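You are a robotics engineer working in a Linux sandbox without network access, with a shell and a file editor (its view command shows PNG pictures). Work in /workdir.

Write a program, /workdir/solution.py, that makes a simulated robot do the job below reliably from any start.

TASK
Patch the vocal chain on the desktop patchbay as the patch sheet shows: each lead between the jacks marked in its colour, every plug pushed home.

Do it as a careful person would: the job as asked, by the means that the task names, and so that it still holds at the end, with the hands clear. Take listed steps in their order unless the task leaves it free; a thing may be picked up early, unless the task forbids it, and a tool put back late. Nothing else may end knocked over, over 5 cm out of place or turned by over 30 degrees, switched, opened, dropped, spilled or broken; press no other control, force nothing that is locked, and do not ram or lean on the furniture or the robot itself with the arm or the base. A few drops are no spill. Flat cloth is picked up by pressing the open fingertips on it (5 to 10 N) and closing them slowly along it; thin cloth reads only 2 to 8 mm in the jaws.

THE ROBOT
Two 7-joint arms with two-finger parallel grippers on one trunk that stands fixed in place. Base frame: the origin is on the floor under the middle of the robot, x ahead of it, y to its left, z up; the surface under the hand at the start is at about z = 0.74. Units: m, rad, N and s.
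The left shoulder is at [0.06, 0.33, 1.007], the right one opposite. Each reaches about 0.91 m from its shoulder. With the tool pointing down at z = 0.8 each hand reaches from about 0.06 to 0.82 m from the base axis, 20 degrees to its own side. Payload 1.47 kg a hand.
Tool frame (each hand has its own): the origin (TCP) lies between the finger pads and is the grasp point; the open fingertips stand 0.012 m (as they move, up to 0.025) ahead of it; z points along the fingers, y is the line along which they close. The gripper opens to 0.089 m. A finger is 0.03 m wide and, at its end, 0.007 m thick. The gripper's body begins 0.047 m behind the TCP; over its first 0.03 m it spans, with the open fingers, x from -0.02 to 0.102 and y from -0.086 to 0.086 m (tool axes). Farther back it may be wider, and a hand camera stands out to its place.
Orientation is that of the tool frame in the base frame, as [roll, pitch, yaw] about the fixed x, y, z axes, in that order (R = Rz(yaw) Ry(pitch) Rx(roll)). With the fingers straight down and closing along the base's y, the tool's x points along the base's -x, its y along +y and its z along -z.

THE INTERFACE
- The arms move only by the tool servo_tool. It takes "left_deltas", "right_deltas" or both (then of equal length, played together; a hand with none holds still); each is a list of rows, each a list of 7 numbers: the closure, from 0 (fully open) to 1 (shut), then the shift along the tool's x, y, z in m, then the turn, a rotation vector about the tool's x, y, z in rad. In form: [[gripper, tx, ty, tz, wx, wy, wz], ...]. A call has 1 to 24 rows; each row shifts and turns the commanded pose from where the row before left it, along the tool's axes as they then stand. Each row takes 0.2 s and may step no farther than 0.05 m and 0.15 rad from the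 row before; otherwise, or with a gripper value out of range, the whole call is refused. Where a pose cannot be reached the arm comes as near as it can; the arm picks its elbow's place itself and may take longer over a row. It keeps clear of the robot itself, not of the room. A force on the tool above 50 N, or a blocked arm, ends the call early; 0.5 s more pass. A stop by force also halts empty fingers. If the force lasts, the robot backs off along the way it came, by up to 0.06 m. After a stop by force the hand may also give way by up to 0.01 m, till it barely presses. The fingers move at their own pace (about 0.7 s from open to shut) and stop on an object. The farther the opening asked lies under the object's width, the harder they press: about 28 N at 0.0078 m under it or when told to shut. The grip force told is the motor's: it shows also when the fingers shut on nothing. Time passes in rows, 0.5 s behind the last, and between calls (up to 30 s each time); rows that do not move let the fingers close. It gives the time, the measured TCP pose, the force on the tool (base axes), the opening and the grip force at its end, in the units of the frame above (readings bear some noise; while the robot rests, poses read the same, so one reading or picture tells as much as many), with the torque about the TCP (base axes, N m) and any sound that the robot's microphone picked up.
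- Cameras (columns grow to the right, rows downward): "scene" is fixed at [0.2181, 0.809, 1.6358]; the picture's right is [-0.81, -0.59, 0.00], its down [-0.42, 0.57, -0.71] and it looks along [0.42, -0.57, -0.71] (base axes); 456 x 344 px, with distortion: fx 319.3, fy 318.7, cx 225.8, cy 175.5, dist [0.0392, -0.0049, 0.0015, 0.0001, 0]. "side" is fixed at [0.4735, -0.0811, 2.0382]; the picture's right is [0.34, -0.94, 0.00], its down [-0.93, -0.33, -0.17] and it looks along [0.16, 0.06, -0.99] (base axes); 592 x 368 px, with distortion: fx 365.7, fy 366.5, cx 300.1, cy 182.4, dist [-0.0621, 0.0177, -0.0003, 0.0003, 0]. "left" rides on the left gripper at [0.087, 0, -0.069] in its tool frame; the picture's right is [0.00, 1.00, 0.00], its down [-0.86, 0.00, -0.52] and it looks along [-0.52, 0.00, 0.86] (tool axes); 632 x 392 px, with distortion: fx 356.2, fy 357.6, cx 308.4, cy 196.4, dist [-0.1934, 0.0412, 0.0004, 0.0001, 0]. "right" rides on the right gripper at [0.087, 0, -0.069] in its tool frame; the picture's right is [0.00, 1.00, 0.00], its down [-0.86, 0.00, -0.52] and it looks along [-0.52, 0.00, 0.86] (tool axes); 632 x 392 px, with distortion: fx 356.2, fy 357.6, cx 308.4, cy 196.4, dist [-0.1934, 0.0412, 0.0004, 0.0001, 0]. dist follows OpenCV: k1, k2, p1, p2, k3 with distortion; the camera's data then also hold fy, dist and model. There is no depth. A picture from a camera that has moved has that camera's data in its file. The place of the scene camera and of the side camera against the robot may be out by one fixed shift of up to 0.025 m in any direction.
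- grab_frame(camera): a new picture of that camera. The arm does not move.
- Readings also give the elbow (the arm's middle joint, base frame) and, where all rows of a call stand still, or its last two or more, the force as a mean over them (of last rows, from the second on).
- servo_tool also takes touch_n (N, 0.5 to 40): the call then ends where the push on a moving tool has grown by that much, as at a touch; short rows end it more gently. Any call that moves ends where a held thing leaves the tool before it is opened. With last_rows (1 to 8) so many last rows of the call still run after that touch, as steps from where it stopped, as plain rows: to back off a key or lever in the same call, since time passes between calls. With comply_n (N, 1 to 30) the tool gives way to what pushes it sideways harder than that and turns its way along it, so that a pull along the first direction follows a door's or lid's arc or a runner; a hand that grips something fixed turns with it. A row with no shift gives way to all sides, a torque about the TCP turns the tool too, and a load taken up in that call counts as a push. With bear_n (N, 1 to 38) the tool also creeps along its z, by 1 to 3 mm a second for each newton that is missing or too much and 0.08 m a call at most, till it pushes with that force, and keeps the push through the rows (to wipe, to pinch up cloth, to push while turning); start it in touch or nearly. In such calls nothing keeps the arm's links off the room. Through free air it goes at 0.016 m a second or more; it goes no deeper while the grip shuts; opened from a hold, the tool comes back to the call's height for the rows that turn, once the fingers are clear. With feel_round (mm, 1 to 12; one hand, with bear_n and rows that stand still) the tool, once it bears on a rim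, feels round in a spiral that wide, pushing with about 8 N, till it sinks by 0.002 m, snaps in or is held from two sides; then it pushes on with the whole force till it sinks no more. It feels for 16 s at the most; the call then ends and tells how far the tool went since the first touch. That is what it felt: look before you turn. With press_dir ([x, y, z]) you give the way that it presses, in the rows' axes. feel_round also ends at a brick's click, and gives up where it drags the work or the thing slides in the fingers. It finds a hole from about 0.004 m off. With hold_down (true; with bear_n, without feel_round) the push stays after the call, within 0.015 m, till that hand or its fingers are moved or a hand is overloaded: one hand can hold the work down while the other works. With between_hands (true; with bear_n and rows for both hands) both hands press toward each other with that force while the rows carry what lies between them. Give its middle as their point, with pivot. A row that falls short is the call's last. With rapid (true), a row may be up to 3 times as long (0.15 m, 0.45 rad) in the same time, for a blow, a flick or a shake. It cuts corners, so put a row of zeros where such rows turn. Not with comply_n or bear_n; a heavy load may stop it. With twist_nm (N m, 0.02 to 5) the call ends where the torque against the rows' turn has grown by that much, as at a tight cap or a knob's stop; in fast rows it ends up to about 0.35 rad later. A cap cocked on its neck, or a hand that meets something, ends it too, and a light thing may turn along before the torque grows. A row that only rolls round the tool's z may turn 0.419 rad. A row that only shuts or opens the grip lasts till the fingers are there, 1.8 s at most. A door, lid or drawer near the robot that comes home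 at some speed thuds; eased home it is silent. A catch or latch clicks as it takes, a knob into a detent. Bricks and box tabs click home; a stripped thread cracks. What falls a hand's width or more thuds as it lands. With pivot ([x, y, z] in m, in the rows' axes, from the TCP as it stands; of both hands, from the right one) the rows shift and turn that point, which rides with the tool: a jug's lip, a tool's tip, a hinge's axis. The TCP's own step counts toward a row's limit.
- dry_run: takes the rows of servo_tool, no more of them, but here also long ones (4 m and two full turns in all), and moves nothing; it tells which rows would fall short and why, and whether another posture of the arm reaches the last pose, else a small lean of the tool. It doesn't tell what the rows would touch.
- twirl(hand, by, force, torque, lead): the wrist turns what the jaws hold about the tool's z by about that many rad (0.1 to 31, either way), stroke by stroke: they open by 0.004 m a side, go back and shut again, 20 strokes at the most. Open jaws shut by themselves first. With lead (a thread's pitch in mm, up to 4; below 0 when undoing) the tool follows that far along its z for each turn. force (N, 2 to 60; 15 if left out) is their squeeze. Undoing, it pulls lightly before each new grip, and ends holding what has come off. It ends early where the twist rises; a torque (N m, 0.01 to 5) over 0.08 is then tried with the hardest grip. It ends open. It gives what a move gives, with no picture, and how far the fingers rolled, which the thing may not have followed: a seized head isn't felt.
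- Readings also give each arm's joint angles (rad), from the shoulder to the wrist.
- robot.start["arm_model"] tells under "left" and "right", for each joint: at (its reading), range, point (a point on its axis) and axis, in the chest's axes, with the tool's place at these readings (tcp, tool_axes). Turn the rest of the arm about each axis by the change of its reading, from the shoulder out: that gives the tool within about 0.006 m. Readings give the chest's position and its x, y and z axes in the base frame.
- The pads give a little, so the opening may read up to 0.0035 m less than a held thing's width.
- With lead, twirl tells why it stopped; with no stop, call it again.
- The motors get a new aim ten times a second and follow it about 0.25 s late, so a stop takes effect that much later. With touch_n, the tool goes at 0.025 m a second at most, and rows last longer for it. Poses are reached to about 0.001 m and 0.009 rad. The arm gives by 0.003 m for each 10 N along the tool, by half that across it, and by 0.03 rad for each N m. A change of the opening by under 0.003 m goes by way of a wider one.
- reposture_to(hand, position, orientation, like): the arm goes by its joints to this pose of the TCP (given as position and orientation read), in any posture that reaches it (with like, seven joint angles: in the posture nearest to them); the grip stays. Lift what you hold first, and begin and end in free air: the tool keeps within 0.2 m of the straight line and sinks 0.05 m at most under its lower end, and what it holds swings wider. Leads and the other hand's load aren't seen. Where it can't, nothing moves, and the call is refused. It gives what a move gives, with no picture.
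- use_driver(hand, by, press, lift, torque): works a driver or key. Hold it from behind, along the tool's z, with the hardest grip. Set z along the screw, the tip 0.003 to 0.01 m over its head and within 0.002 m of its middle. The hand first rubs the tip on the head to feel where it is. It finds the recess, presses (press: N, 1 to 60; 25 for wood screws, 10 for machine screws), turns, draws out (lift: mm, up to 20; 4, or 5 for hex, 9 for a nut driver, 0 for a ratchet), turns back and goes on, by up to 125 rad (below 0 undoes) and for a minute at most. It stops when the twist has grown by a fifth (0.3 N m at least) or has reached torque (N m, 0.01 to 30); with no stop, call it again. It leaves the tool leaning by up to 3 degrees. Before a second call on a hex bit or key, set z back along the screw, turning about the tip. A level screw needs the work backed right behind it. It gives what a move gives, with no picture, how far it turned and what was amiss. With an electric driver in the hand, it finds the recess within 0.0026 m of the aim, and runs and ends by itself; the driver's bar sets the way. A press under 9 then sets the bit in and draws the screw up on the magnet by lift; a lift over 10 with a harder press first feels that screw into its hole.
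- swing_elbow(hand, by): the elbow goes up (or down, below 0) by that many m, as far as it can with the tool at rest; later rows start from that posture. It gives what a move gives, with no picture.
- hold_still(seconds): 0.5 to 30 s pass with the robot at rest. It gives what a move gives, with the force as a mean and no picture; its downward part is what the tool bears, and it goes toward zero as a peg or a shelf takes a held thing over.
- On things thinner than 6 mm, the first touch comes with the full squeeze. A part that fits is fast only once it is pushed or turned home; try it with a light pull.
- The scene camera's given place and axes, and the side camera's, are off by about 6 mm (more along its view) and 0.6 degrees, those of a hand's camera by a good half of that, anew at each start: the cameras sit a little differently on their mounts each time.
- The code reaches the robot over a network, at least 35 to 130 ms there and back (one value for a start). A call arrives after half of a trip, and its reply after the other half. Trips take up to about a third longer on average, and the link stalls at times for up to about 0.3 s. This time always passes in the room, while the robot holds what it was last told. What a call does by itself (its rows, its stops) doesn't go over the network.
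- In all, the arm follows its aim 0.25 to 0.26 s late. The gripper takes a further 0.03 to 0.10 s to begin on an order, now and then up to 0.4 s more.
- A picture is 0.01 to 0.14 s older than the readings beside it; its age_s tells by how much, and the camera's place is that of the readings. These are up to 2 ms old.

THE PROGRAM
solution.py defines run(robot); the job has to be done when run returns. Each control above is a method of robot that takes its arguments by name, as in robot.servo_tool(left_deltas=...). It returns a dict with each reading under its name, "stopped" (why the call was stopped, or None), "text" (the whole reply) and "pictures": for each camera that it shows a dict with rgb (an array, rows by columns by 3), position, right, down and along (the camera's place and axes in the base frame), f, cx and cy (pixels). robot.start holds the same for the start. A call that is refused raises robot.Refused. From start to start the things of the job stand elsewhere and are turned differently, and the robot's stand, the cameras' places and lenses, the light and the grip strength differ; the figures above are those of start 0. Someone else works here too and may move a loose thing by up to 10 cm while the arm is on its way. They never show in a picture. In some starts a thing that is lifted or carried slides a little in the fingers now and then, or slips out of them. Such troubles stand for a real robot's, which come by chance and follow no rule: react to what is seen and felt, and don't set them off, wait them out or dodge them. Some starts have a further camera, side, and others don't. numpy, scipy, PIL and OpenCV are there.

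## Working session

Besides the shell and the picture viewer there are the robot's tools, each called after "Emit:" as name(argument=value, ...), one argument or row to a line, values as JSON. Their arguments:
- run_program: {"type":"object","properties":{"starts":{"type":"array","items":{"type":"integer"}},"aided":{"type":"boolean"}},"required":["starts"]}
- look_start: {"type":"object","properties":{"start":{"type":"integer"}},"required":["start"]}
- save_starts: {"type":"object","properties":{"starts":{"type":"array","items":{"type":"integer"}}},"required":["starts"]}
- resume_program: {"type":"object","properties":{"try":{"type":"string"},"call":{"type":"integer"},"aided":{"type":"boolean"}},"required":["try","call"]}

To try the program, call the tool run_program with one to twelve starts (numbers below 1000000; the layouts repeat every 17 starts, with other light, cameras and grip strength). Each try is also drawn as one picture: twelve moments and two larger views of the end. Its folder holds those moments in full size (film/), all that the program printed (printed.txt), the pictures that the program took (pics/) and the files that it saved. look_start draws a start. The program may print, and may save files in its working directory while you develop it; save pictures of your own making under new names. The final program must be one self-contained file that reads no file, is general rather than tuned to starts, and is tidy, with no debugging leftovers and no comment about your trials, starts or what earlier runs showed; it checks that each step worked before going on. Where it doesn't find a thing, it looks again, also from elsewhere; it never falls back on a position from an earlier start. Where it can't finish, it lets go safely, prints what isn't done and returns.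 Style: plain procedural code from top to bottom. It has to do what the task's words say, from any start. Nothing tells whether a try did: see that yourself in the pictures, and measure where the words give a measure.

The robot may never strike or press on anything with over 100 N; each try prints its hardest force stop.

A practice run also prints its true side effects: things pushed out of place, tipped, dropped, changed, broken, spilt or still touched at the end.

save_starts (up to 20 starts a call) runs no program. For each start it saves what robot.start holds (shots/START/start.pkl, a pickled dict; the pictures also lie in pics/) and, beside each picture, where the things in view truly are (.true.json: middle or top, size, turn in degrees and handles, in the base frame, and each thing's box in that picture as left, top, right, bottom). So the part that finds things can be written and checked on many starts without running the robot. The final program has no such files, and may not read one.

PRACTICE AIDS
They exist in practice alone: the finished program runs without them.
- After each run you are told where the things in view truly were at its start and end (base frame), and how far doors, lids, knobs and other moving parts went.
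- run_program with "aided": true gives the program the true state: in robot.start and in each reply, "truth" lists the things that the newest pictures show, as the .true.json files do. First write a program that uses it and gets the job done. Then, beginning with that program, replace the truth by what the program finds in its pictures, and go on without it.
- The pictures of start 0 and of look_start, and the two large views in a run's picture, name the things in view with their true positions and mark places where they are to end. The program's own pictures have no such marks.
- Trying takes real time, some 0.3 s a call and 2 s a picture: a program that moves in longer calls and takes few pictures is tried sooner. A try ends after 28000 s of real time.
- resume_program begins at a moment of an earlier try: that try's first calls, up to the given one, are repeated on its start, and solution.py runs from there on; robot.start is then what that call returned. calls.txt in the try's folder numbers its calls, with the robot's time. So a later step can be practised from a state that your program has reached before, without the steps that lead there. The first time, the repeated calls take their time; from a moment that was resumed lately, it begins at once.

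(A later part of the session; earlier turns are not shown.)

View /workdir/tmp/g.png

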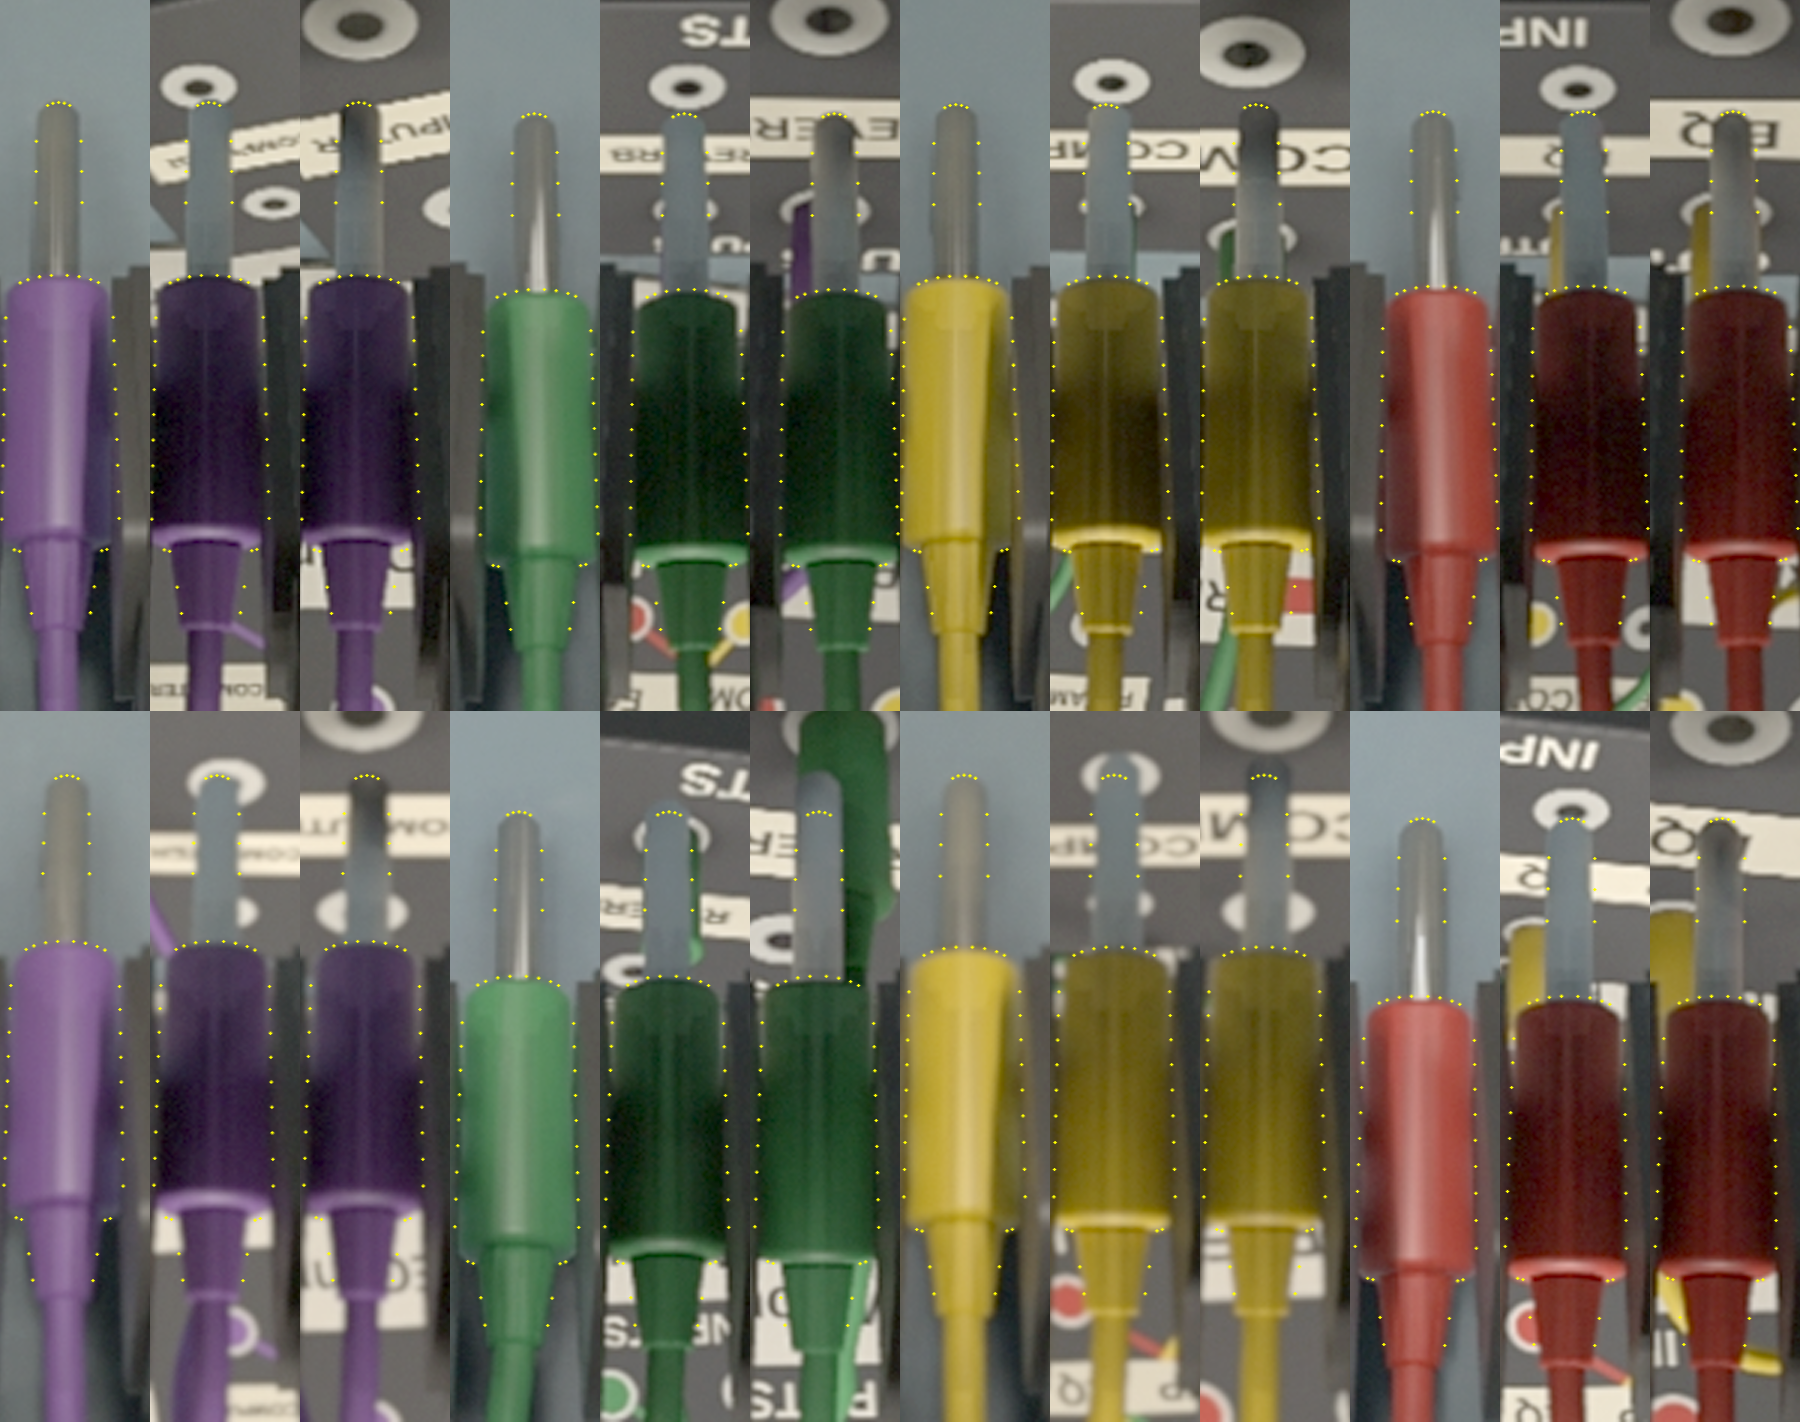

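```bash
cd /workdir && ls . src dev tmp runs && cat mk.sh && wc -l src/* && cat src/10_head.py src/50_arm.py
```

```text
.:
__pycache__
dev
mk.sh
pics
runs
shots
solution.py
src
start0
tmp

dev:
base.py
exp1.py
exp2.py
exp3.py
exp4.py
exp5.py
exp6.py
tail.py
x1.py
x2.py
x3.py
x4.py

runs:
002_start3
003_start3
004_start3
005_start3
006_start3
007_start0
007_start10
007_start13
007_start14
007_start16
007_start5
007_start7
007_start9
008_start3
009_start3
010_start3
011_start3
012_start3
013_start0
013_start14
013_start3
013_start9
014_start3
015_start3

src:
10_head.py
20_bay.py
30_sheet.py
40_plug.py
50_arm.py
60_survey.py
70_handle.py

tmp:
L.sh
ana.py
cal.pkl
g.png
grid.py
hov.py
j.py
k.py
lib.py
m_left_0.png
m_left_1.png
m_right_0.png
m_right_1.png
m_scene_0.png
m_scene_1.png
m_side_0.png
m_side_1.png
mont.py
pics.py
src_v1
t0.py
t1.py
t2.py
t3.py
t4.py
t5.py
t6.py
t7.py
t8.py
t9.py
z.png
#!/bin/bash
cd /workdir; if [ "$1" = final ]; then cat src/[0-9]*.py > solution.py; else cat src/[0-9]*.py dev/tail.py $1 > solution.py; fi; python -m py_compile solution.py
  148 src/10_head.py
   96 src/20_bay.py
   50 src/30_sheet.py
  196 src/40_plug.py
  199 src/50_arm.py
  131 src/60_survey.py
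  326 src/70_handle.py
 1146 total
"""Patch the leads into the desktop patchbay as its patch sheet shows."""
from itertools import combinations, permutations

import cv2
import numpy as np
from scipy.optimize import least_squares
from scipy.spatial.transform import Rotation

rad = np.radians
UP = np.array([0.0, 0.0, 1.0])
HANDS = ('left', 'right')
SIDE = {'left': 1, 'right': -1}
OTHER = {'left': 'right', 'right': 'left'}

# The hand, in tool axes.
CAMERA_AT = np.array([0.087, 0.0, -0.069])
CAMERA_AXES = np.array([[0.0, -0.8562, -0.5166], [1.0, 0.0, 0.0], [0.0, -0.5166, 0.8562]])
HEEL = np.array([-0.015, 0.0, 0.025])     # corner of the fingertips that a leaning hand rests on
FULL_OPENING, NARROW, CAGE, COLLAR = 0.089, 0.025, 0.0165, 0.009
LEAN = rad(60)
TRAVEL_HEIGHT, HANGING = 0.97, 1.2

# The desk and the patchbay.
TABLE, DESK_EDGE = 0.74, 0.25
BAY_HALF = np.array([0.15, 0.0625])
BAY_HEIGHT = 0.054
RING = 0.009
JACKS = {(row, col): np.array([(col - 3.5) * 0.046, across])
         for row, across in (('output', 0.031), ('input', -0.031)) for col in range(1, 7)}

# The sheet draws the panel enlarged; the paper's edges are measured from the middle of that diagram.
DIAGRAM_SCALE = 1.2
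PAPER_HALF, PAPER_TOP, PAPER_BOTTOM = 0.21, 0.113, -0.19
HUES = {'red': 0, 'orange': 27, 'yellow': 52, 'green': 135, 'blue': 215, 'purple': 268}

# A plug is told by the middle of its barrel and its axis, which points to the tip.
BARREL, BARREL_HALF = 0.007, 0.016
PIN, TIP = 0.0032, 0.046
HOME = 0.0163                             # height of the barrel's middle over the panel when it is pushed home
STICK_OUT = 0.005                         # how far the barrel should stand out beyond the fingers
EDGE_BLEED = 0.7                          # pixels by which a colour's edge shows inside the true outline

S = {}                                    # all that has been read and found so far


# ---------------------------------------------------------------- geometry

def unit(v):
    return np.asarray(v, float) / np.linalg.norm(v)


def wrap(angle):
    return (angle + np.pi) % (2 * np.pi) - np.pi


def heading(angle):
    return np.array([np.cos(angle), np.sin(angle), 0.0])


def bearing(v):
    return np.arctan2(v[1], v[0])


def turn(vector):
    return Rotation.from_rotvec(vector).as_matrix()


def orient(yaw, tilt):
    """Tool axes with the camera side toward yaw; tilt swings the fingers from straight down toward yaw."""
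    z = np.sin(tilt) * heading(yaw) - np.cos(tilt) * UP
    y = np.cross(heading(yaw), UP)
    return np.column_stack([np.cross(y, z), y, z])


def on_bay(place, bay=None):
    """Base coordinates of places [along, across] on the panel; a bay is [x, y, z, yaw]."""
    bay = S['bay'] if bay is None else bay
    place = np.asarray(place)
    return bay[:3] + place[..., :1] * heading(bay[3]) + place[..., 1:2] * heading(bay[3] + np.pi / 2)


def in_bay(points):
    """Base points as [along, across, above] the middle of the panel."""
    yaw = S['bay'][3]
    return (points - S['bay'][:3]) @ np.column_stack([heading(yaw), heading(yaw + np.pi / 2), UP])


# ---------------------------------------------------------------- cameras

def as_view(hand, picture):
    u, _, vt = np.linalg.svd(np.column_stack([picture['right'], picture['down'], picture['along']]))
    axes, position = u @ vt, np.array(picture['position'], float)
    tool_axes = axes @ CAMERA_AXES.T
    rgb = np.asarray(picture['rgb'], np.float32)
    return {'hand': hand, 'rgb': rgb, 'soft': cv2.GaussianBlur(rgb, (0, 0), 0.7),
            'grey': np.log(rgb.mean(2) + 8), 'position': position, 'axes': axes,
            'tool': (position - tool_axes @ CAMERA_AT, tool_axes), 'dist': np.array(picture['dist'], float),
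            'f': np.array([picture['f'], picture['fy']]), 'c': np.array([picture['cx'], picture['cy']])}


def camera_pose(view, mount=None):
    """Place and axes of the camera, corrected for how it sits on its mount."""
    mount = S['mount'][view['hand']] if mount is None else mount
    return view['position'] + view['axes'] @ mount[:3], view['axes'] @ turn(mount[3:])


def project(view, points, mount=None):
    position, axes = camera_pose(view, mount)
    local = (points - position) @ axes
    depth = np.maximum(local[..., 2], 1e-3)
    x, y = np.clip(local[..., 0] / depth, -2, 2), np.clip(local[..., 1] / depth, -2, 2)
    k1, k2, p1, p2, k3 = view['dist']
    r2 = x * x + y * y
    gain = 1 + r2 * (k1 + r2 * (k2 + r2 * k3))
    bent = np.stack([x * gain + 2 * p1 * x * y + p2 * (r2 + 2 * x * x),
                     y * gain + 2 * p2 * x * y + p1 * (r2 + 2 * y * y)], -1)
    return bent * view['f'] + view['c']


def straighten(view, pixels):
    """Pixels as rays of unit depth in the camera's axes."""
    matrix = np.array([[view['f'][0], 0, view['c'][0]], [0, view['f'][1], view['c'][1]], [0, 0, 1]])
    flat = cv2.undistortPointsIter(np.asarray(pixels, float).reshape(-1, 1, 2), matrix, view['dist'], None, None,
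                                   (cv2.TERM_CRITERIA_COUNT, 30, 0)).reshape(-1, 2)
    return np.column_stack([flat, np.ones(len(flat))])


def sample(image, pixels, outside=0.0):
    pixels = np.asarray(pixels, np.float32)
    return cv2.remap(image, pixels[..., 0], pixels[..., 1], cv2.INTER_LINEAR, borderValue=(outside,) * 3)


def in_picture(view, pixels, margin=2):
    return np.all((pixels >= margin) & (pixels <= np.array(view['grey'].shape[::-1]) - 1 - margin), axis=-1)


def plane_grid(centre, half, step, z):
    """Level grid of points; rows run along x, columns along y."""
    x, y = np.meshgrid(np.arange(-half[0], half[0], step), np.arange(-half[1], half[1], step), indexing='ij')
    return np.stack([x + centre[0], y + centre[1], np.full_like(x, z)], -1)


def peak_offset(values, index):
    """Where between the samples each row's peak lies."""
    rows = np.arange(len(values))
    index = np.clip(index, 1, values.shape[1] - 2)
    a, b, c = values[rows, index - 1], values[rows, index], values[rows, index + 1]
    return index + np.clip(0.5 * (a - c) / np.minimum(a - 2 * b + c, -1e-9), -1, 1)


# ---------------------------------------------------------------- the arms

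def call(control, **arguments):
    """Use one of the robot's controls; returns why it was stopped, or None."""
    S['reading'] = getattr(S['robot'], control)(**arguments)
    return S['reading']['stopped']


def pose(hand):
    reading = S['reading']
    return np.array(reading[hand + '_position']), Rotation.from_euler('xyz', reading[hand + '_orientation']).as_matrix()


def jaw_width(hand):
    return S['reading'][hand + '_grip_width']


def azimuth(hand, position):
    return np.arctan2(position[1] - 0.33 * SIDE[hand], position[0] - 0.06)


def unwound(hand, position, yaw):
    """The yaw as the wrist can have it: it cannot turn the camera past its own shoulder."""
    return azimuth(hand, position) + wrap(yaw - azimuth(hand, position))


def yaw_and_tilt(hand):
    position, axes = pose(hand)
    yaw = np.arctan2(axes[0, 1], -axes[1, 1])
    near = azimuth(hand, position) + SIDE[hand] * S['reading'][hand + '_joint angles'][6]
    return near + wrap(yaw - near), np.arctan2(axes[:, 2] @ heading(yaw), -axes[2, 2])


def arm_at(hand, joints):
    """Tool place and axes at these joint angles, with a point on each joint's axis and these axes."""
    model = S['model'][hand]
    frame, origin, points, axes = np.eye(3), S['chest'], [], []
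    for axis, point, change in zip(model['axis'], np.array(model['point']), joints - np.array(model['at'])):
        points.append(origin + frame @ point)
        axes.append(frame @ unit(axis))
        frame = frame @ turn(unit(axis) * change)
        origin = points[-1] - frame @ point
    return origin + frame @ model['tcp'], frame @ np.array(model['tool_axes']).T, np.array(points), np.array(axes)


def posture(hand, position, yaw, tilt):
    """Joint angles, with the elbow up, that reach a pose with some room to spare; None if there are none."""
    low, high = np.array(S['model'][hand]['range']).T + [[0.12], [-0.12]]
    facing = azimuth(hand, position)
    joints = np.array([-SIDE[hand] * facing, -0.4, 0, 1.8, 0, 1.4, SIDE[hand] * wrap(yaw - facing)])
    for step in range(40):
        place, frame, points, axes = arm_at(hand, joints)
        error = np.r_[position - place, 0.3 * Rotation.from_matrix(orient(yaw, tilt) @ frame.T).as_rotvec()]
        if step > 8 and np.linalg.norm(error) < 0.0005:
            return joints
        jacobian = np.vstack([np.cross(axes, place - points).T, 0.3 * axes.T])
        inverse = jacobian.T @ np.linalg.inv(jacobian @ jacobian.T + 3e-4 * np.eye(6))
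        change = inverse @ error - (0.3 * joints[2] * (np.eye(7) - inverse @ jacobian)[2] if step < 15 else 0)
        joints = np.clip(joints + change * min(1, 0.4 / np.abs(change).max()), low, high)
    return None


def wrist_turn(hand, position, yaw):
    return abs(wrap(yaw - azimuth(hand, position)))


def reachable(hand, position, yaw, tilt):
    farther = position + 0.02 * heading(azimuth(hand, position))
    return wrist_turn(hand, position, yaw) < rad(165) and posture(hand, farther, yaw, tilt) is not None


def clearance(position, yaw, tilt):
    """Gap between the hand at this pose and the patchbay, the plugs in it and the sheet."""
    jaw, axes = NARROW / 2, orient(yaw, tilt)
    pairs = [(0.009, jaw + 0.003, 0.019, 0.006), (-0.009, jaw + 0.003, 0.019, 0.006), (0.007, jaw + 0.006, 0.003, 0.009),
             (-0.007, jaw + 0.006, 0.003, 0.009), (0, jaw + 0.012, -0.022, 0.016), (0, jaw + 0.036, -0.05, 0.016),
             (0, 0.025, -0.072, 0.03), (0, 0.018, -0.125, 0.038)]
    balls = np.array([(x, k * y, z, r) for x, y, z, r in pairs for k in (-1, 1)] + [
        (0, 0, -0.18, 0.045), (0, 0, -0.25, 0.06), (-0.047, 0, -0.103, 0.024), (0.091, 0, -0.085, 0.022)])
    points = position + balls[:, :3] @ axes.T
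    local = in_bay(points)
    gaps = [np.linalg.norm(np.maximum(np.c_[np.abs(local[:, :2]) - BAY_HALF, local[:, 2]], 0), axis=1)]
    for jack in S['filled']:
        gaps.append(np.linalg.norm(np.c_[local[:, :2] - JACKS[jack], np.maximum(local[:, 2] - 0.05, 0)], axis=1) - BARREL)
    if 'sheet' in S:
        x, y, z = ((points - S['sheet']['centre']) @ S['sheet']['frame']).T
        gaps.append(np.linalg.norm(np.maximum([np.abs(x) - PAPER_HALF, y - PAPER_TOP, z], 0), axis=0))
    return np.min(np.min(gaps, axis=0) - balls[:, 3])


def follow(hand, path, **options):
    """Servo the tool through a list of (position, axes); returns why it was stopped, or None."""
    closure = 1 - S['opening'][hand] / FULL_OPENING
    while path:
        (position, axes), rows = pose(hand), []
        while path and len(rows) < 24:
            shift, spin = path[0][0] - position, Rotation.from_matrix(axes.T @ path[0][1]).as_rotvec()
            share = 1 / max(1, np.linalg.norm(shift) / 0.049, np.linalg.norm(spin) / 0.148)
            rows.append([float(v) for v in (closure, *(axes.T @ shift * share), *(spin * share))])
            position, axes = position + shift * share, axes @ turn(spin * share)
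            if share == 1:
                path = path[1:]
        stopped = call('servo_tool', **{hand + '_deltas': rows}, **options)
        if stopped:
            return stopped
    return None


def line(start, end, step):
    """Even steps between two poses that are given as (position, yaw, tilt)."""
    (p0, yaw0, tilt0), (p1, yaw1, tilt1) = start, end
    count = int(max(np.linalg.norm(p1 - p0) / step, np.hypot(yaw1 - yaw0, tilt1 - tilt0) / 0.12)) + 1
    return [(p0 + (p1 - p0) * k, orient(yaw0 + (yaw1 - yaw0) * k, tilt0 + (tilt1 - tilt0) * k))
            for k in np.arange(1, count + 1) / count]


def glide(hand, *poses, step=0.04):
    """Move through poses (position, yaw, tilt) in free air, and make sure of the arrival."""
    last, path = (pose(hand)[0], *yaw_and_tilt(hand)), []
    for position, yaw, tilt in poses:
        path += line(last, (position, unwound(hand, position, yaw), tilt), step)
        last = (position, unwound(hand, position, yaw), tilt)
    stopped = follow(hand, path)
    if stopped:
        raise RuntimeError(f'the {hand} hand was stopped: {stopped}')
    if np.linalg.norm(pose(hand)[0] - last[0]) > 0.02:
        raise RuntimeError(f'the {hand} hand fell short of its aim')


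def settle(hand, position, yaw, tilt):
    """Move to a near pose, to within a fraction of a millimetre if the arm can."""
    for _ in range(3):
        glide(hand, (position, yaw, tilt), step=0.02)
        if np.linalg.norm(pose(hand)[0] - position) < 0.0007:
            break


def feel(hand, position, axes, force, step=0.002):
    """Move straight to a position until the push has grown by this force; returns whether it did."""
    start = pose(hand)[0]
    count = int(np.linalg.norm(position - start) / step) + 1
    stopped = follow(hand, [(start + (position - start) * (k + 1) / count, axes) for k in range(count)], touch_n=force)
    return stopped is not None


def set_jaws(hand, opening):
    S['opening'][hand] = opening
    call('servo_tool', **{hand + '_deltas': [[1 - opening / FULL_OPENING, 0, 0, 0, 0, 0, 0]]})


def rise(hand, height):
    position, _ = pose(hand)
    if position[2] < height - 0.01:
        follow(hand, line((position, *yaw_and_tilt(hand)), (np.r_[position[:2], height], *yaw_and_tilt(hand)), 0.04))


def travel(hand, position, yaw, tilt):
    """Take an empty hand above everything to a pose, and its arm into the usual posture."""
    high = np.r_[position[:2], max(position[2], TRAVEL_HEIGHT)]
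    rise(hand, TRAVEL_HEIGHT)
    joints = posture(hand, high, yaw, tilt)
    try:
        if joints is not None and np.abs(joints - S['reading'][hand + '_joint angles']).max() > 0.9:
            angles = Rotation.from_matrix(orient(yaw, tilt)).as_euler('xyz')
            call('reposture_to', hand=hand, position=high.tolist(), orientation=angles.tolist(), like=joints.tolist())
    except S['robot'].Refused:
        pass
    glide(hand, (high, yaw, tilt), (position, yaw, tilt))


def park(hand):
    position = np.array([0.42, 0.55 * SIDE[hand], 1.08])
    if np.linalg.norm(pose(hand)[0] - position) > 0.03:
        travel(hand, position, rad(-30) * SIDE[hand], 0.0)


def picture(hand):
    return as_view(hand, S['robot'].grab_frame(camera=hand)['pictures'][hand])


def viewpoint(target, yaw, tilt, distance):
    """The tool's pose at which the camera looks at a target from this distance."""
    return target - orient(yaw, tilt) @ (CAMERA_AT + distance * CAMERA_AXES[:, 2]), yaw, tilt


def look(hand, target, yaw, tilt, distance):
    """A picture of the target, taken at rest and with the fingers wide; None if the arm cannot get there."""
    goal = viewpoint(np.asarray(target, float), yaw, tilt, distance)
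    if not reachable(hand, *goal):
        return None
    if SIDE[hand] * goal[0][1] < 0.35:
        park(OTHER[hand])
    rise(hand, TRAVEL_HEIGHT)
    S['opening'][hand] = FULL_OPENING
    travel(hand, *goal)
    call('hold_still', seconds=0.5)
    return picture(hand)
```

```bash
cd /workdir && cat src/70_handle.py
```

```text
# ---------------------------------------------------------------- picking plugs up

def over_plug(centre, yaw, height=0.0):
    """The upright hand's pose with its fingertips round a plug's barrel, or this much above that."""
    return centre + (HEEL[2] - 0.0052 + height) * UP, yaw, 0.0


def leaning_at(centre, yaw, tilt=LEAN):
    """The hand's pose as it leans back along a plug that lies on the table, with its heel next to the barrel."""
    heel = np.r_[centre[:2], TABLE + 0.0012] - (0.0012 + 0.0138 * (1 - tilt / LEAN)) * heading(yaw)
    return heel - orient(yaw, tilt) @ HEEL, yaw, tilt


def can_pick(hand, centre, yaw):
    return (clearance(*over_plug(centre, yaw, 0.003)) > 0.003
            and all(reachable(hand, *over_plug(centre, yaw, height)) for height in (0, 0.1)))


def can_lean(hand, centre, yaw):
    poses = [leaning_at(centre, yaw, tilt) for tilt in (0, LEAN / 2, LEAN)]
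    return (centre[0] + min(0, TIP * np.cos(yaw)) > DESK_EDGE + 0.04
            and all(clearance(*goal) > 0.02 for goal in poses) and all(reachable(hand, *goal) for goal in poses))


def straddle(hand, name, centre, axis, backward):
    """Lower the fingers round a loose plug, with the camera over its tip or, if backward, over its cable."""
    def aim(height):
        return over_plug(centre, bearing(axis) + np.pi * backward, height)

    park(OTHER[hand])
    rise(hand, TRAVEL_HEIGHT)
    S['opening'][hand] = NARROW
    travel(hand, *aim(0.1))
    height = 0.1
    for _ in range(6):
        view = picture(hand)
        plugs = [plug for plug in loose_plugs(view, name) if np.linalg.norm(plug[0] - centre) < 0.03]
        if not plugs:
            raise RuntimeError(f'the {name} plug is not where it was seen')
        seen = min(plugs, key=lambda plug: np.linalg.norm(plug[0] - centre))
        steady = np.linalg.norm((seen[0] - centre)[:2]) < 0.006 and abs(wrap(bearing(seen[1]) - bearing(axis))) < 0.15
        centre, axis = seen
        S['last seen'][name] = centre
        if not can_pick(hand, centre, aim(0)[1]):
            raise RuntimeError(f'the {hand} hand cannot get at the {name} plug')
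        if steady and height < 0.1:
            break
        height = 0.05 if steady else height
        glide(hand, aim(height))
    settle(hand, *aim(0.016))
    position, yaw, _ = aim(0)
    if feel(hand, position, orient(yaw, 0), 4):
        if pose(hand)[0][2] > position[2] + 0.003:
            raise RuntimeError(f'the fingers met something above the {name} plug')
        glide(hand, (pose(hand)[0] + 0.001 * UP, yaw, 0))
    return centre, axis


def grip(hand, name):
    set_jaws(hand, 0.0)
    if not 0.0105 < jaw_width(hand) < 0.0165:
        set_jaws(hand, NARROW)
        raise RuntimeError(f'the fingers did not close on the barrel of the {name} plug')
    S['holding'][hand] = name


def release(hand, opening):
    S['holding'].pop(hand, None)
    set_jaws(hand, opening)


def set_down(hand, centre, yaw):
    """Lower the plug, which the upright hand holds just above a place, onto the table."""
    position, _, _ = over_plug(np.r_[centre[:2], TABLE + BARREL], yaw)
    if feel(hand, position - 0.0005 * UP, orient(yaw, 0), 4):
        glide(hand, (pose(hand)[0] + 0.0005 * UP, yaw, 0))


def lane(y):
    """The point at this y of the free strip of table in front of the patchbay."""
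    front = on_bay([(-BAY_HALF[0], -BAY_HALF[1]), (BAY_HALF[0], -BAY_HALF[1])])[:, 0]
    return np.array([np.clip(front.min() - 0.09, DESK_EDGE + 0.06, 0.41), y, TABLE + BARREL])


def lay_out(name, plugs, jack):
    """Lift a whole lead by one plug and lay it straight in front of the bay."""
    options = [(hand, centre, axis, backward) for backward in (True, False)
               for centre, axis in sorted(plugs, key=lambda plug: abs(plug[0][1]))
               for hand in sorted(HANDS, key=lambda h: -SIDE[h] * centre[1])]
    for hand, centre, axis, backward in options:
        if can_pick(hand, centre, bearing(axis) + np.pi * backward):
            break
    else:
        raise RuntimeError(f'no hand can get at the {name} lead')
    centre, axis = straddle(hand, name, centre, axis, backward)
    grip(hand, name)
    side = SIDE[hand]
    position, yaw, _ = over_plug(centre, bearing(axis) + np.pi * backward)
    end = lane(-side * np.clip(0.27 - side * on_bay(JACKS[jack])[1], 0.1, 0.24))
    end_yaw = -side * np.pi / 2 + np.pi * backward
    shoulder = np.array([0.06, 0.33 * side, 0])
    drawn_in = position + heading(bearing(shoulder - position)) * max(0, np.linalg.norm((position - shoulder)[:2]) - 0.44)
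    glide(hand, (position + 0.12 * UP, yaw, 0), (np.r_[drawn_in[:2], HANGING], yaw, 0),
          (np.array([end[0], end[1] + 0.34 * side, HANGING]), end_yaw, 0), step=0.025)
    call('hold_still', seconds=1.0)
    glide(hand, over_plug(end, end_yaw, 0.015), step=0.02)
    set_down(hand, end, end_yaw)
    release(hand, NARROW + 0.01)
    S['last seen'][name] = end


def plan_take(name, centre, axis):
    """The hand for leaning over this plug, and the place and yaw to move it to first, if any."""
    options = []
    for hand in HANDS:
        if not can_pick(hand, centre, bearing(axis)):
            continue
        start = unwound(hand, centre, bearing(axis))
        strain = max(0.0, wrist_turn(hand, centre, start) - rad(140))
        if centre[2] < TABLE + 0.013 and abs(start + SIDE[hand] * np.pi / 2) < rad(50):
            options.append((strain, hand, None))
        for yaw in -SIDE[hand] * rad(np.arange(60, 121, 15)):
            for place in plane_grid((0.4, centre[1]), (0.12, 0.24), 0.02, TABLE + BARREL).reshape(-1, 3):
                rear = place - 0.08 * heading(yaw)
                slack = all(np.linalg.norm((rear - anchor)[:2]) < 0.2 for anchor in anchors(name))
                if slack and abs(yaw - start) < rad(135):
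                    swing = np.linalg.norm(rear - centre + 0.08 * heading(start))
                    options.append((0.03 + strain + swing + 0.06 * abs(yaw - start), hand, (place, yaw)))
    for _, hand, elsewhere in sorted(options, key=lambda option: option[0]):
        if can_lean(hand, *(elsewhere or (centre, bearing(axis)))):
            return hand, elsewhere
    return None


def stick_out(held):
    """How far the barrel stands out beyond the fingers."""
    centre, axis = held
    return (centre - HEEL * [-1, 1, 1]) @ axis + BARREL_HALF


def firmly_held(held):
    return 0 < stick_out(held) < 0.012 and rad(-5) < np.arctan2(held[1][0], held[1][2]) < rad(42)


def take(hand, name, centre, axis, elsewhere):
    """Get a plug into the leaning grip, in which it points away from the hand; returns its pose in the tool."""
    centre, axis = straddle(hand, name, centre, axis, False)
    yaw = bearing(axis)
    if elsewhere:
        grip(hand, name)
        lift, above = max(0.02, centre[2] - TABLE), over_plug(centre, yaw, 0.02)
        centre, yaw = elsewhere
        glide(hand, above, over_plug(centre, yaw, lift), over_plug(centre, yaw, 0.012), step=0.02)
        set_down(hand, centre, yaw)
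        S['last seen'][name] = centre
    release(hand, CAGE)
    glide(hand, *[leaning_at(centre, yaw, tilt) for tilt in np.linspace(0, LEAN, 11)[1:]])
    for _ in range(4):
        grip(hand, name)
        held = plug_between_fingers(picture(hand), name, surface=TABLE)
        if held is None:
            break
        slide = stick_out(held) - STICK_OUT
        if abs(slide) < 0.0025 and firmly_held(held):
            return held
        release(hand, CAGE)
        position = np.r_[(pose(hand)[0] + slide * heading(yaw))[:2], leaning_at(centre, yaw)[0][2]]
        glide(hand, (position, yaw, LEAN), step=0.005)
    raise RuntimeError(f'the {name} plug sits badly in the fingers')


# ---------------------------------------------------------------- plugging in

def over_jack(jack, held, yaw, height, back=0.0):
    """The hand's pose at which the held plug is upright, its tip this high over a jack or back from it."""
    tilt = -np.arctan2(held[1][0], held[1][2])
    tip = on_bay(JACKS[jack]) + height * UP + back * heading(yaw)
    return tip - orient(yaw, tilt) @ (held[0] + TIP * held[1]), yaw, tilt


def on_shoulder(jack, yaw, height):
    """The hand's pose with the ends of its fingers this high over a jack."""
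    tilt = rad(-10)
    return on_bay(JACKS[jack]) + height * UP - orient(yaw, tilt) @ [-0.003, 0, HEEL[2]], yaw, tilt


def tip_height(hand, held):
    origin, axes = pose(hand)
    return (origin + axes @ (held[0] + TIP * held[1]))[2] - S['panel']


def jack_yaw(hand, jack, held):
    """The hand's yaw at a jack: its camera to the front of the bay, as far as wrist and other plugs allow."""
    options = []
    for change in rad(np.arange(-60, 61, 10)):
        position, yaw, tilt = over_jack(jack, held, S['bay'][3] - np.pi / 2 + change, -0.02)
        own_way = SIDE[hand] * wrap(yaw - azimuth(hand, position)) < 0
        if own_way and wrist_turn(hand, position, yaw) < rad(155) and reachable(hand, position, yaw, tilt):
            options.append((min(clearance(position, yaw, tilt), 0.006) - 0.003 * abs(change), yaw))
    if not options:
        raise RuntimeError(f'the {hand} hand cannot get at the jack')
    return max(options)[1]


def check_hold(hand, name, held):
    """Look at the held plug and at the bay; returns the plug's pose in the tool, corrected if it has slid."""
    view = picture(hand)
    if not bay_in_place(view):
        raise RuntimeError('the patchbay has moved')
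    plug_between_fingers(view, name, expected=held)
    return held


def insert(hand, name, jack, held):
    """Carry the held plug to its jack, push it in and let go of it; returns the height of its barrel's top."""
    position, (yaw, tilt) = pose(hand)[0], yaw_and_tilt(hand)
    lifted = position + 0.07 * UP, yaw, tilt
    yaw = jack_yaw(hand, jack, held)
    glide(hand, lifted, over_jack(jack, held, yaw, 0.06, JACKS[jack][1] + BAY_HALF[1] + 0.05), step=0.025)
    held = check_hold(hand, name, held)
    glide(hand, over_jack(jack, held, yaw, 0.06), over_jack(jack, held, yaw, 0.015), step=0.02)
    held = check_hold(hand, name, held)
    settle(hand, *over_jack(jack, held, yaw, 0.004))
    position, _, tilt = over_jack(jack, held, yaw, -0.009)
    if feel(hand, position, orient(yaw, tilt), 5, step=0.001) and tip_height(hand, held) > -0.004:
        plug_between_fingers(picture(hand), name, expected=held, surface=S['panel'])
        call('servo_tool', **{hand + '_deltas': [[1, 0, 0, 0, 0, 0, 0]] * 3}, bear_n=10, feel_round=6,
             press_dir=(-UP @ orient(yaw, tilt)).tolist())
        if tip_height(hand, held) > -0.004:
            raise RuntimeError(f'the {name} plug did not find its jack')
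    feel(hand, pose(hand)[0] - (tip_height(hand, held) + TIP - HOME) * UP, orient(yaw, tilt), 25)
    release(hand, NARROW)
    S['filled'][jack] = name
    picture(hand)
    return tip_height(hand, held) + TIP + BARREL_HALF


def press_home(hand, jack, top):
    """Press on the shoulder of a plug with the fingers round its cable; returns how far it stays proud."""
    position, (yaw, tilt) = pose(hand)[0], yaw_and_tilt(hand)
    glide(hand, (position + 0.03 * UP, yaw, tilt), on_shoulder(jack, yaw, top + 0.008), step=0.015)
    settle(hand, *on_shoulder(jack, yaw, top + 0.008))
    set_jaws(hand, COLLAR)
    position, _, tilt = on_shoulder(jack, yaw, HOME + BARREL_HALF)
    for _ in range(2):
        feel(hand, position - 0.01 * UP, orient(yaw, tilt), 28, step=0.001)
        proud = pose(hand)[0][2] - position[2]
        if proud < 0.001:
            break
    picture(hand)
    set_jaws(hand, NARROW)
    return proud


def back_off(hand):
    """Leave a plug toward the front, where its cable is not."""
    position, (yaw, _) = pose(hand)[0], yaw_and_tilt(hand)
    glide(hand, (position + 0.025 * heading(yaw) + 0.025 * UP, yaw, rad(-15)),
          (position + 0.08 * heading(yaw) + 0.07 * UP, yaw, rad(-25)),
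          (position + 0.15 * heading(yaw) + 0.11 * UP, yaw, rad(-25)), step=0.02)
    picture(hand)


# ---------------------------------------------------------------- the job

def let_go():
    """Put down whatever is held, and lift both hands."""
    for hand in HANDS:
        if hand in S['holding'] and jaw_width(hand) > 0.003:
            position, (yaw, tilt) = pose(hand)[0], yaw_and_tilt(hand)
            if position[2] > TABLE + 0.035:
                rise(hand, S['panel'] + 0.09)
                place = lane(position[1])
                glide(hand, over_plug(place, yaw, 0.1), leaning_at(place, -SIDE[hand] * np.pi / 2), step=0.02)
        if S['opening'][hand] < NARROW:
            release(hand, NARROW)
        rise(hand, TRAVEL_HEIGHT)


def patch(name, jack):
    """One try at getting a loose plug of this colour into a jack."""
    plugs = search_plugs(name)
    if not anchors(name) and name not in S['laid out']:
        lay_out(name, plugs, jack)
        S['laid out'].add(name)
        plugs = search_plugs(name)
    centre, axis = min(plugs, key=lambda plug: np.linalg.norm(plug[0] - S['last seen'][name]))
    plan = plan_take(name, centre, axis)
    if plan is None:
        raise RuntimeError(f'no hand can get at the {name} plug')
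    hand, elsewhere = plan
    top = insert(hand, name, jack, take(hand, name, centre, axis, elsewhere))
    proud = press_home(hand, jack, top)
    back_off(hand)
    S['last seen'][name] = lane(on_bay(JACKS[jack])[1])
    print(name, jack, round(1000 * proud, 1))


def best_order(plan):
    """The order of the leads in which the hand least often reaches over a plug to the row behind it."""
    def crowding(order):
        return sum(0.3 ** abs(plan[earlier][0][1] - plan[later][1][1]) for earlier, later in combinations(order, 2))

    return min(permutations(plan), key=crowding)


def run(robot):
    S.update(robot=robot, reading=robot.start, model=robot.start['arm_model'], chest=np.array(robot.start['chest position']),
             mount={hand: np.zeros(6) for hand in HANDS}, opening={hand: FULL_OPENING for hand in HANDS},
             panel=TABLE + BAY_HEIGHT, white={}, filled={}, holding={})
    S['last seen'], S['laid out'] = {}, set()
    plan = survey()
    for name in best_order(plan):
        for jack in plan[name]:
            for _ in range(3):
                try:
                    patch(name, jack)
                    break
                except (RuntimeError, robot.Refused) as trouble:
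                    print(trouble)
                    let_go()
                    find_bay()
    for hand in HANDS:
        park(hand)
```

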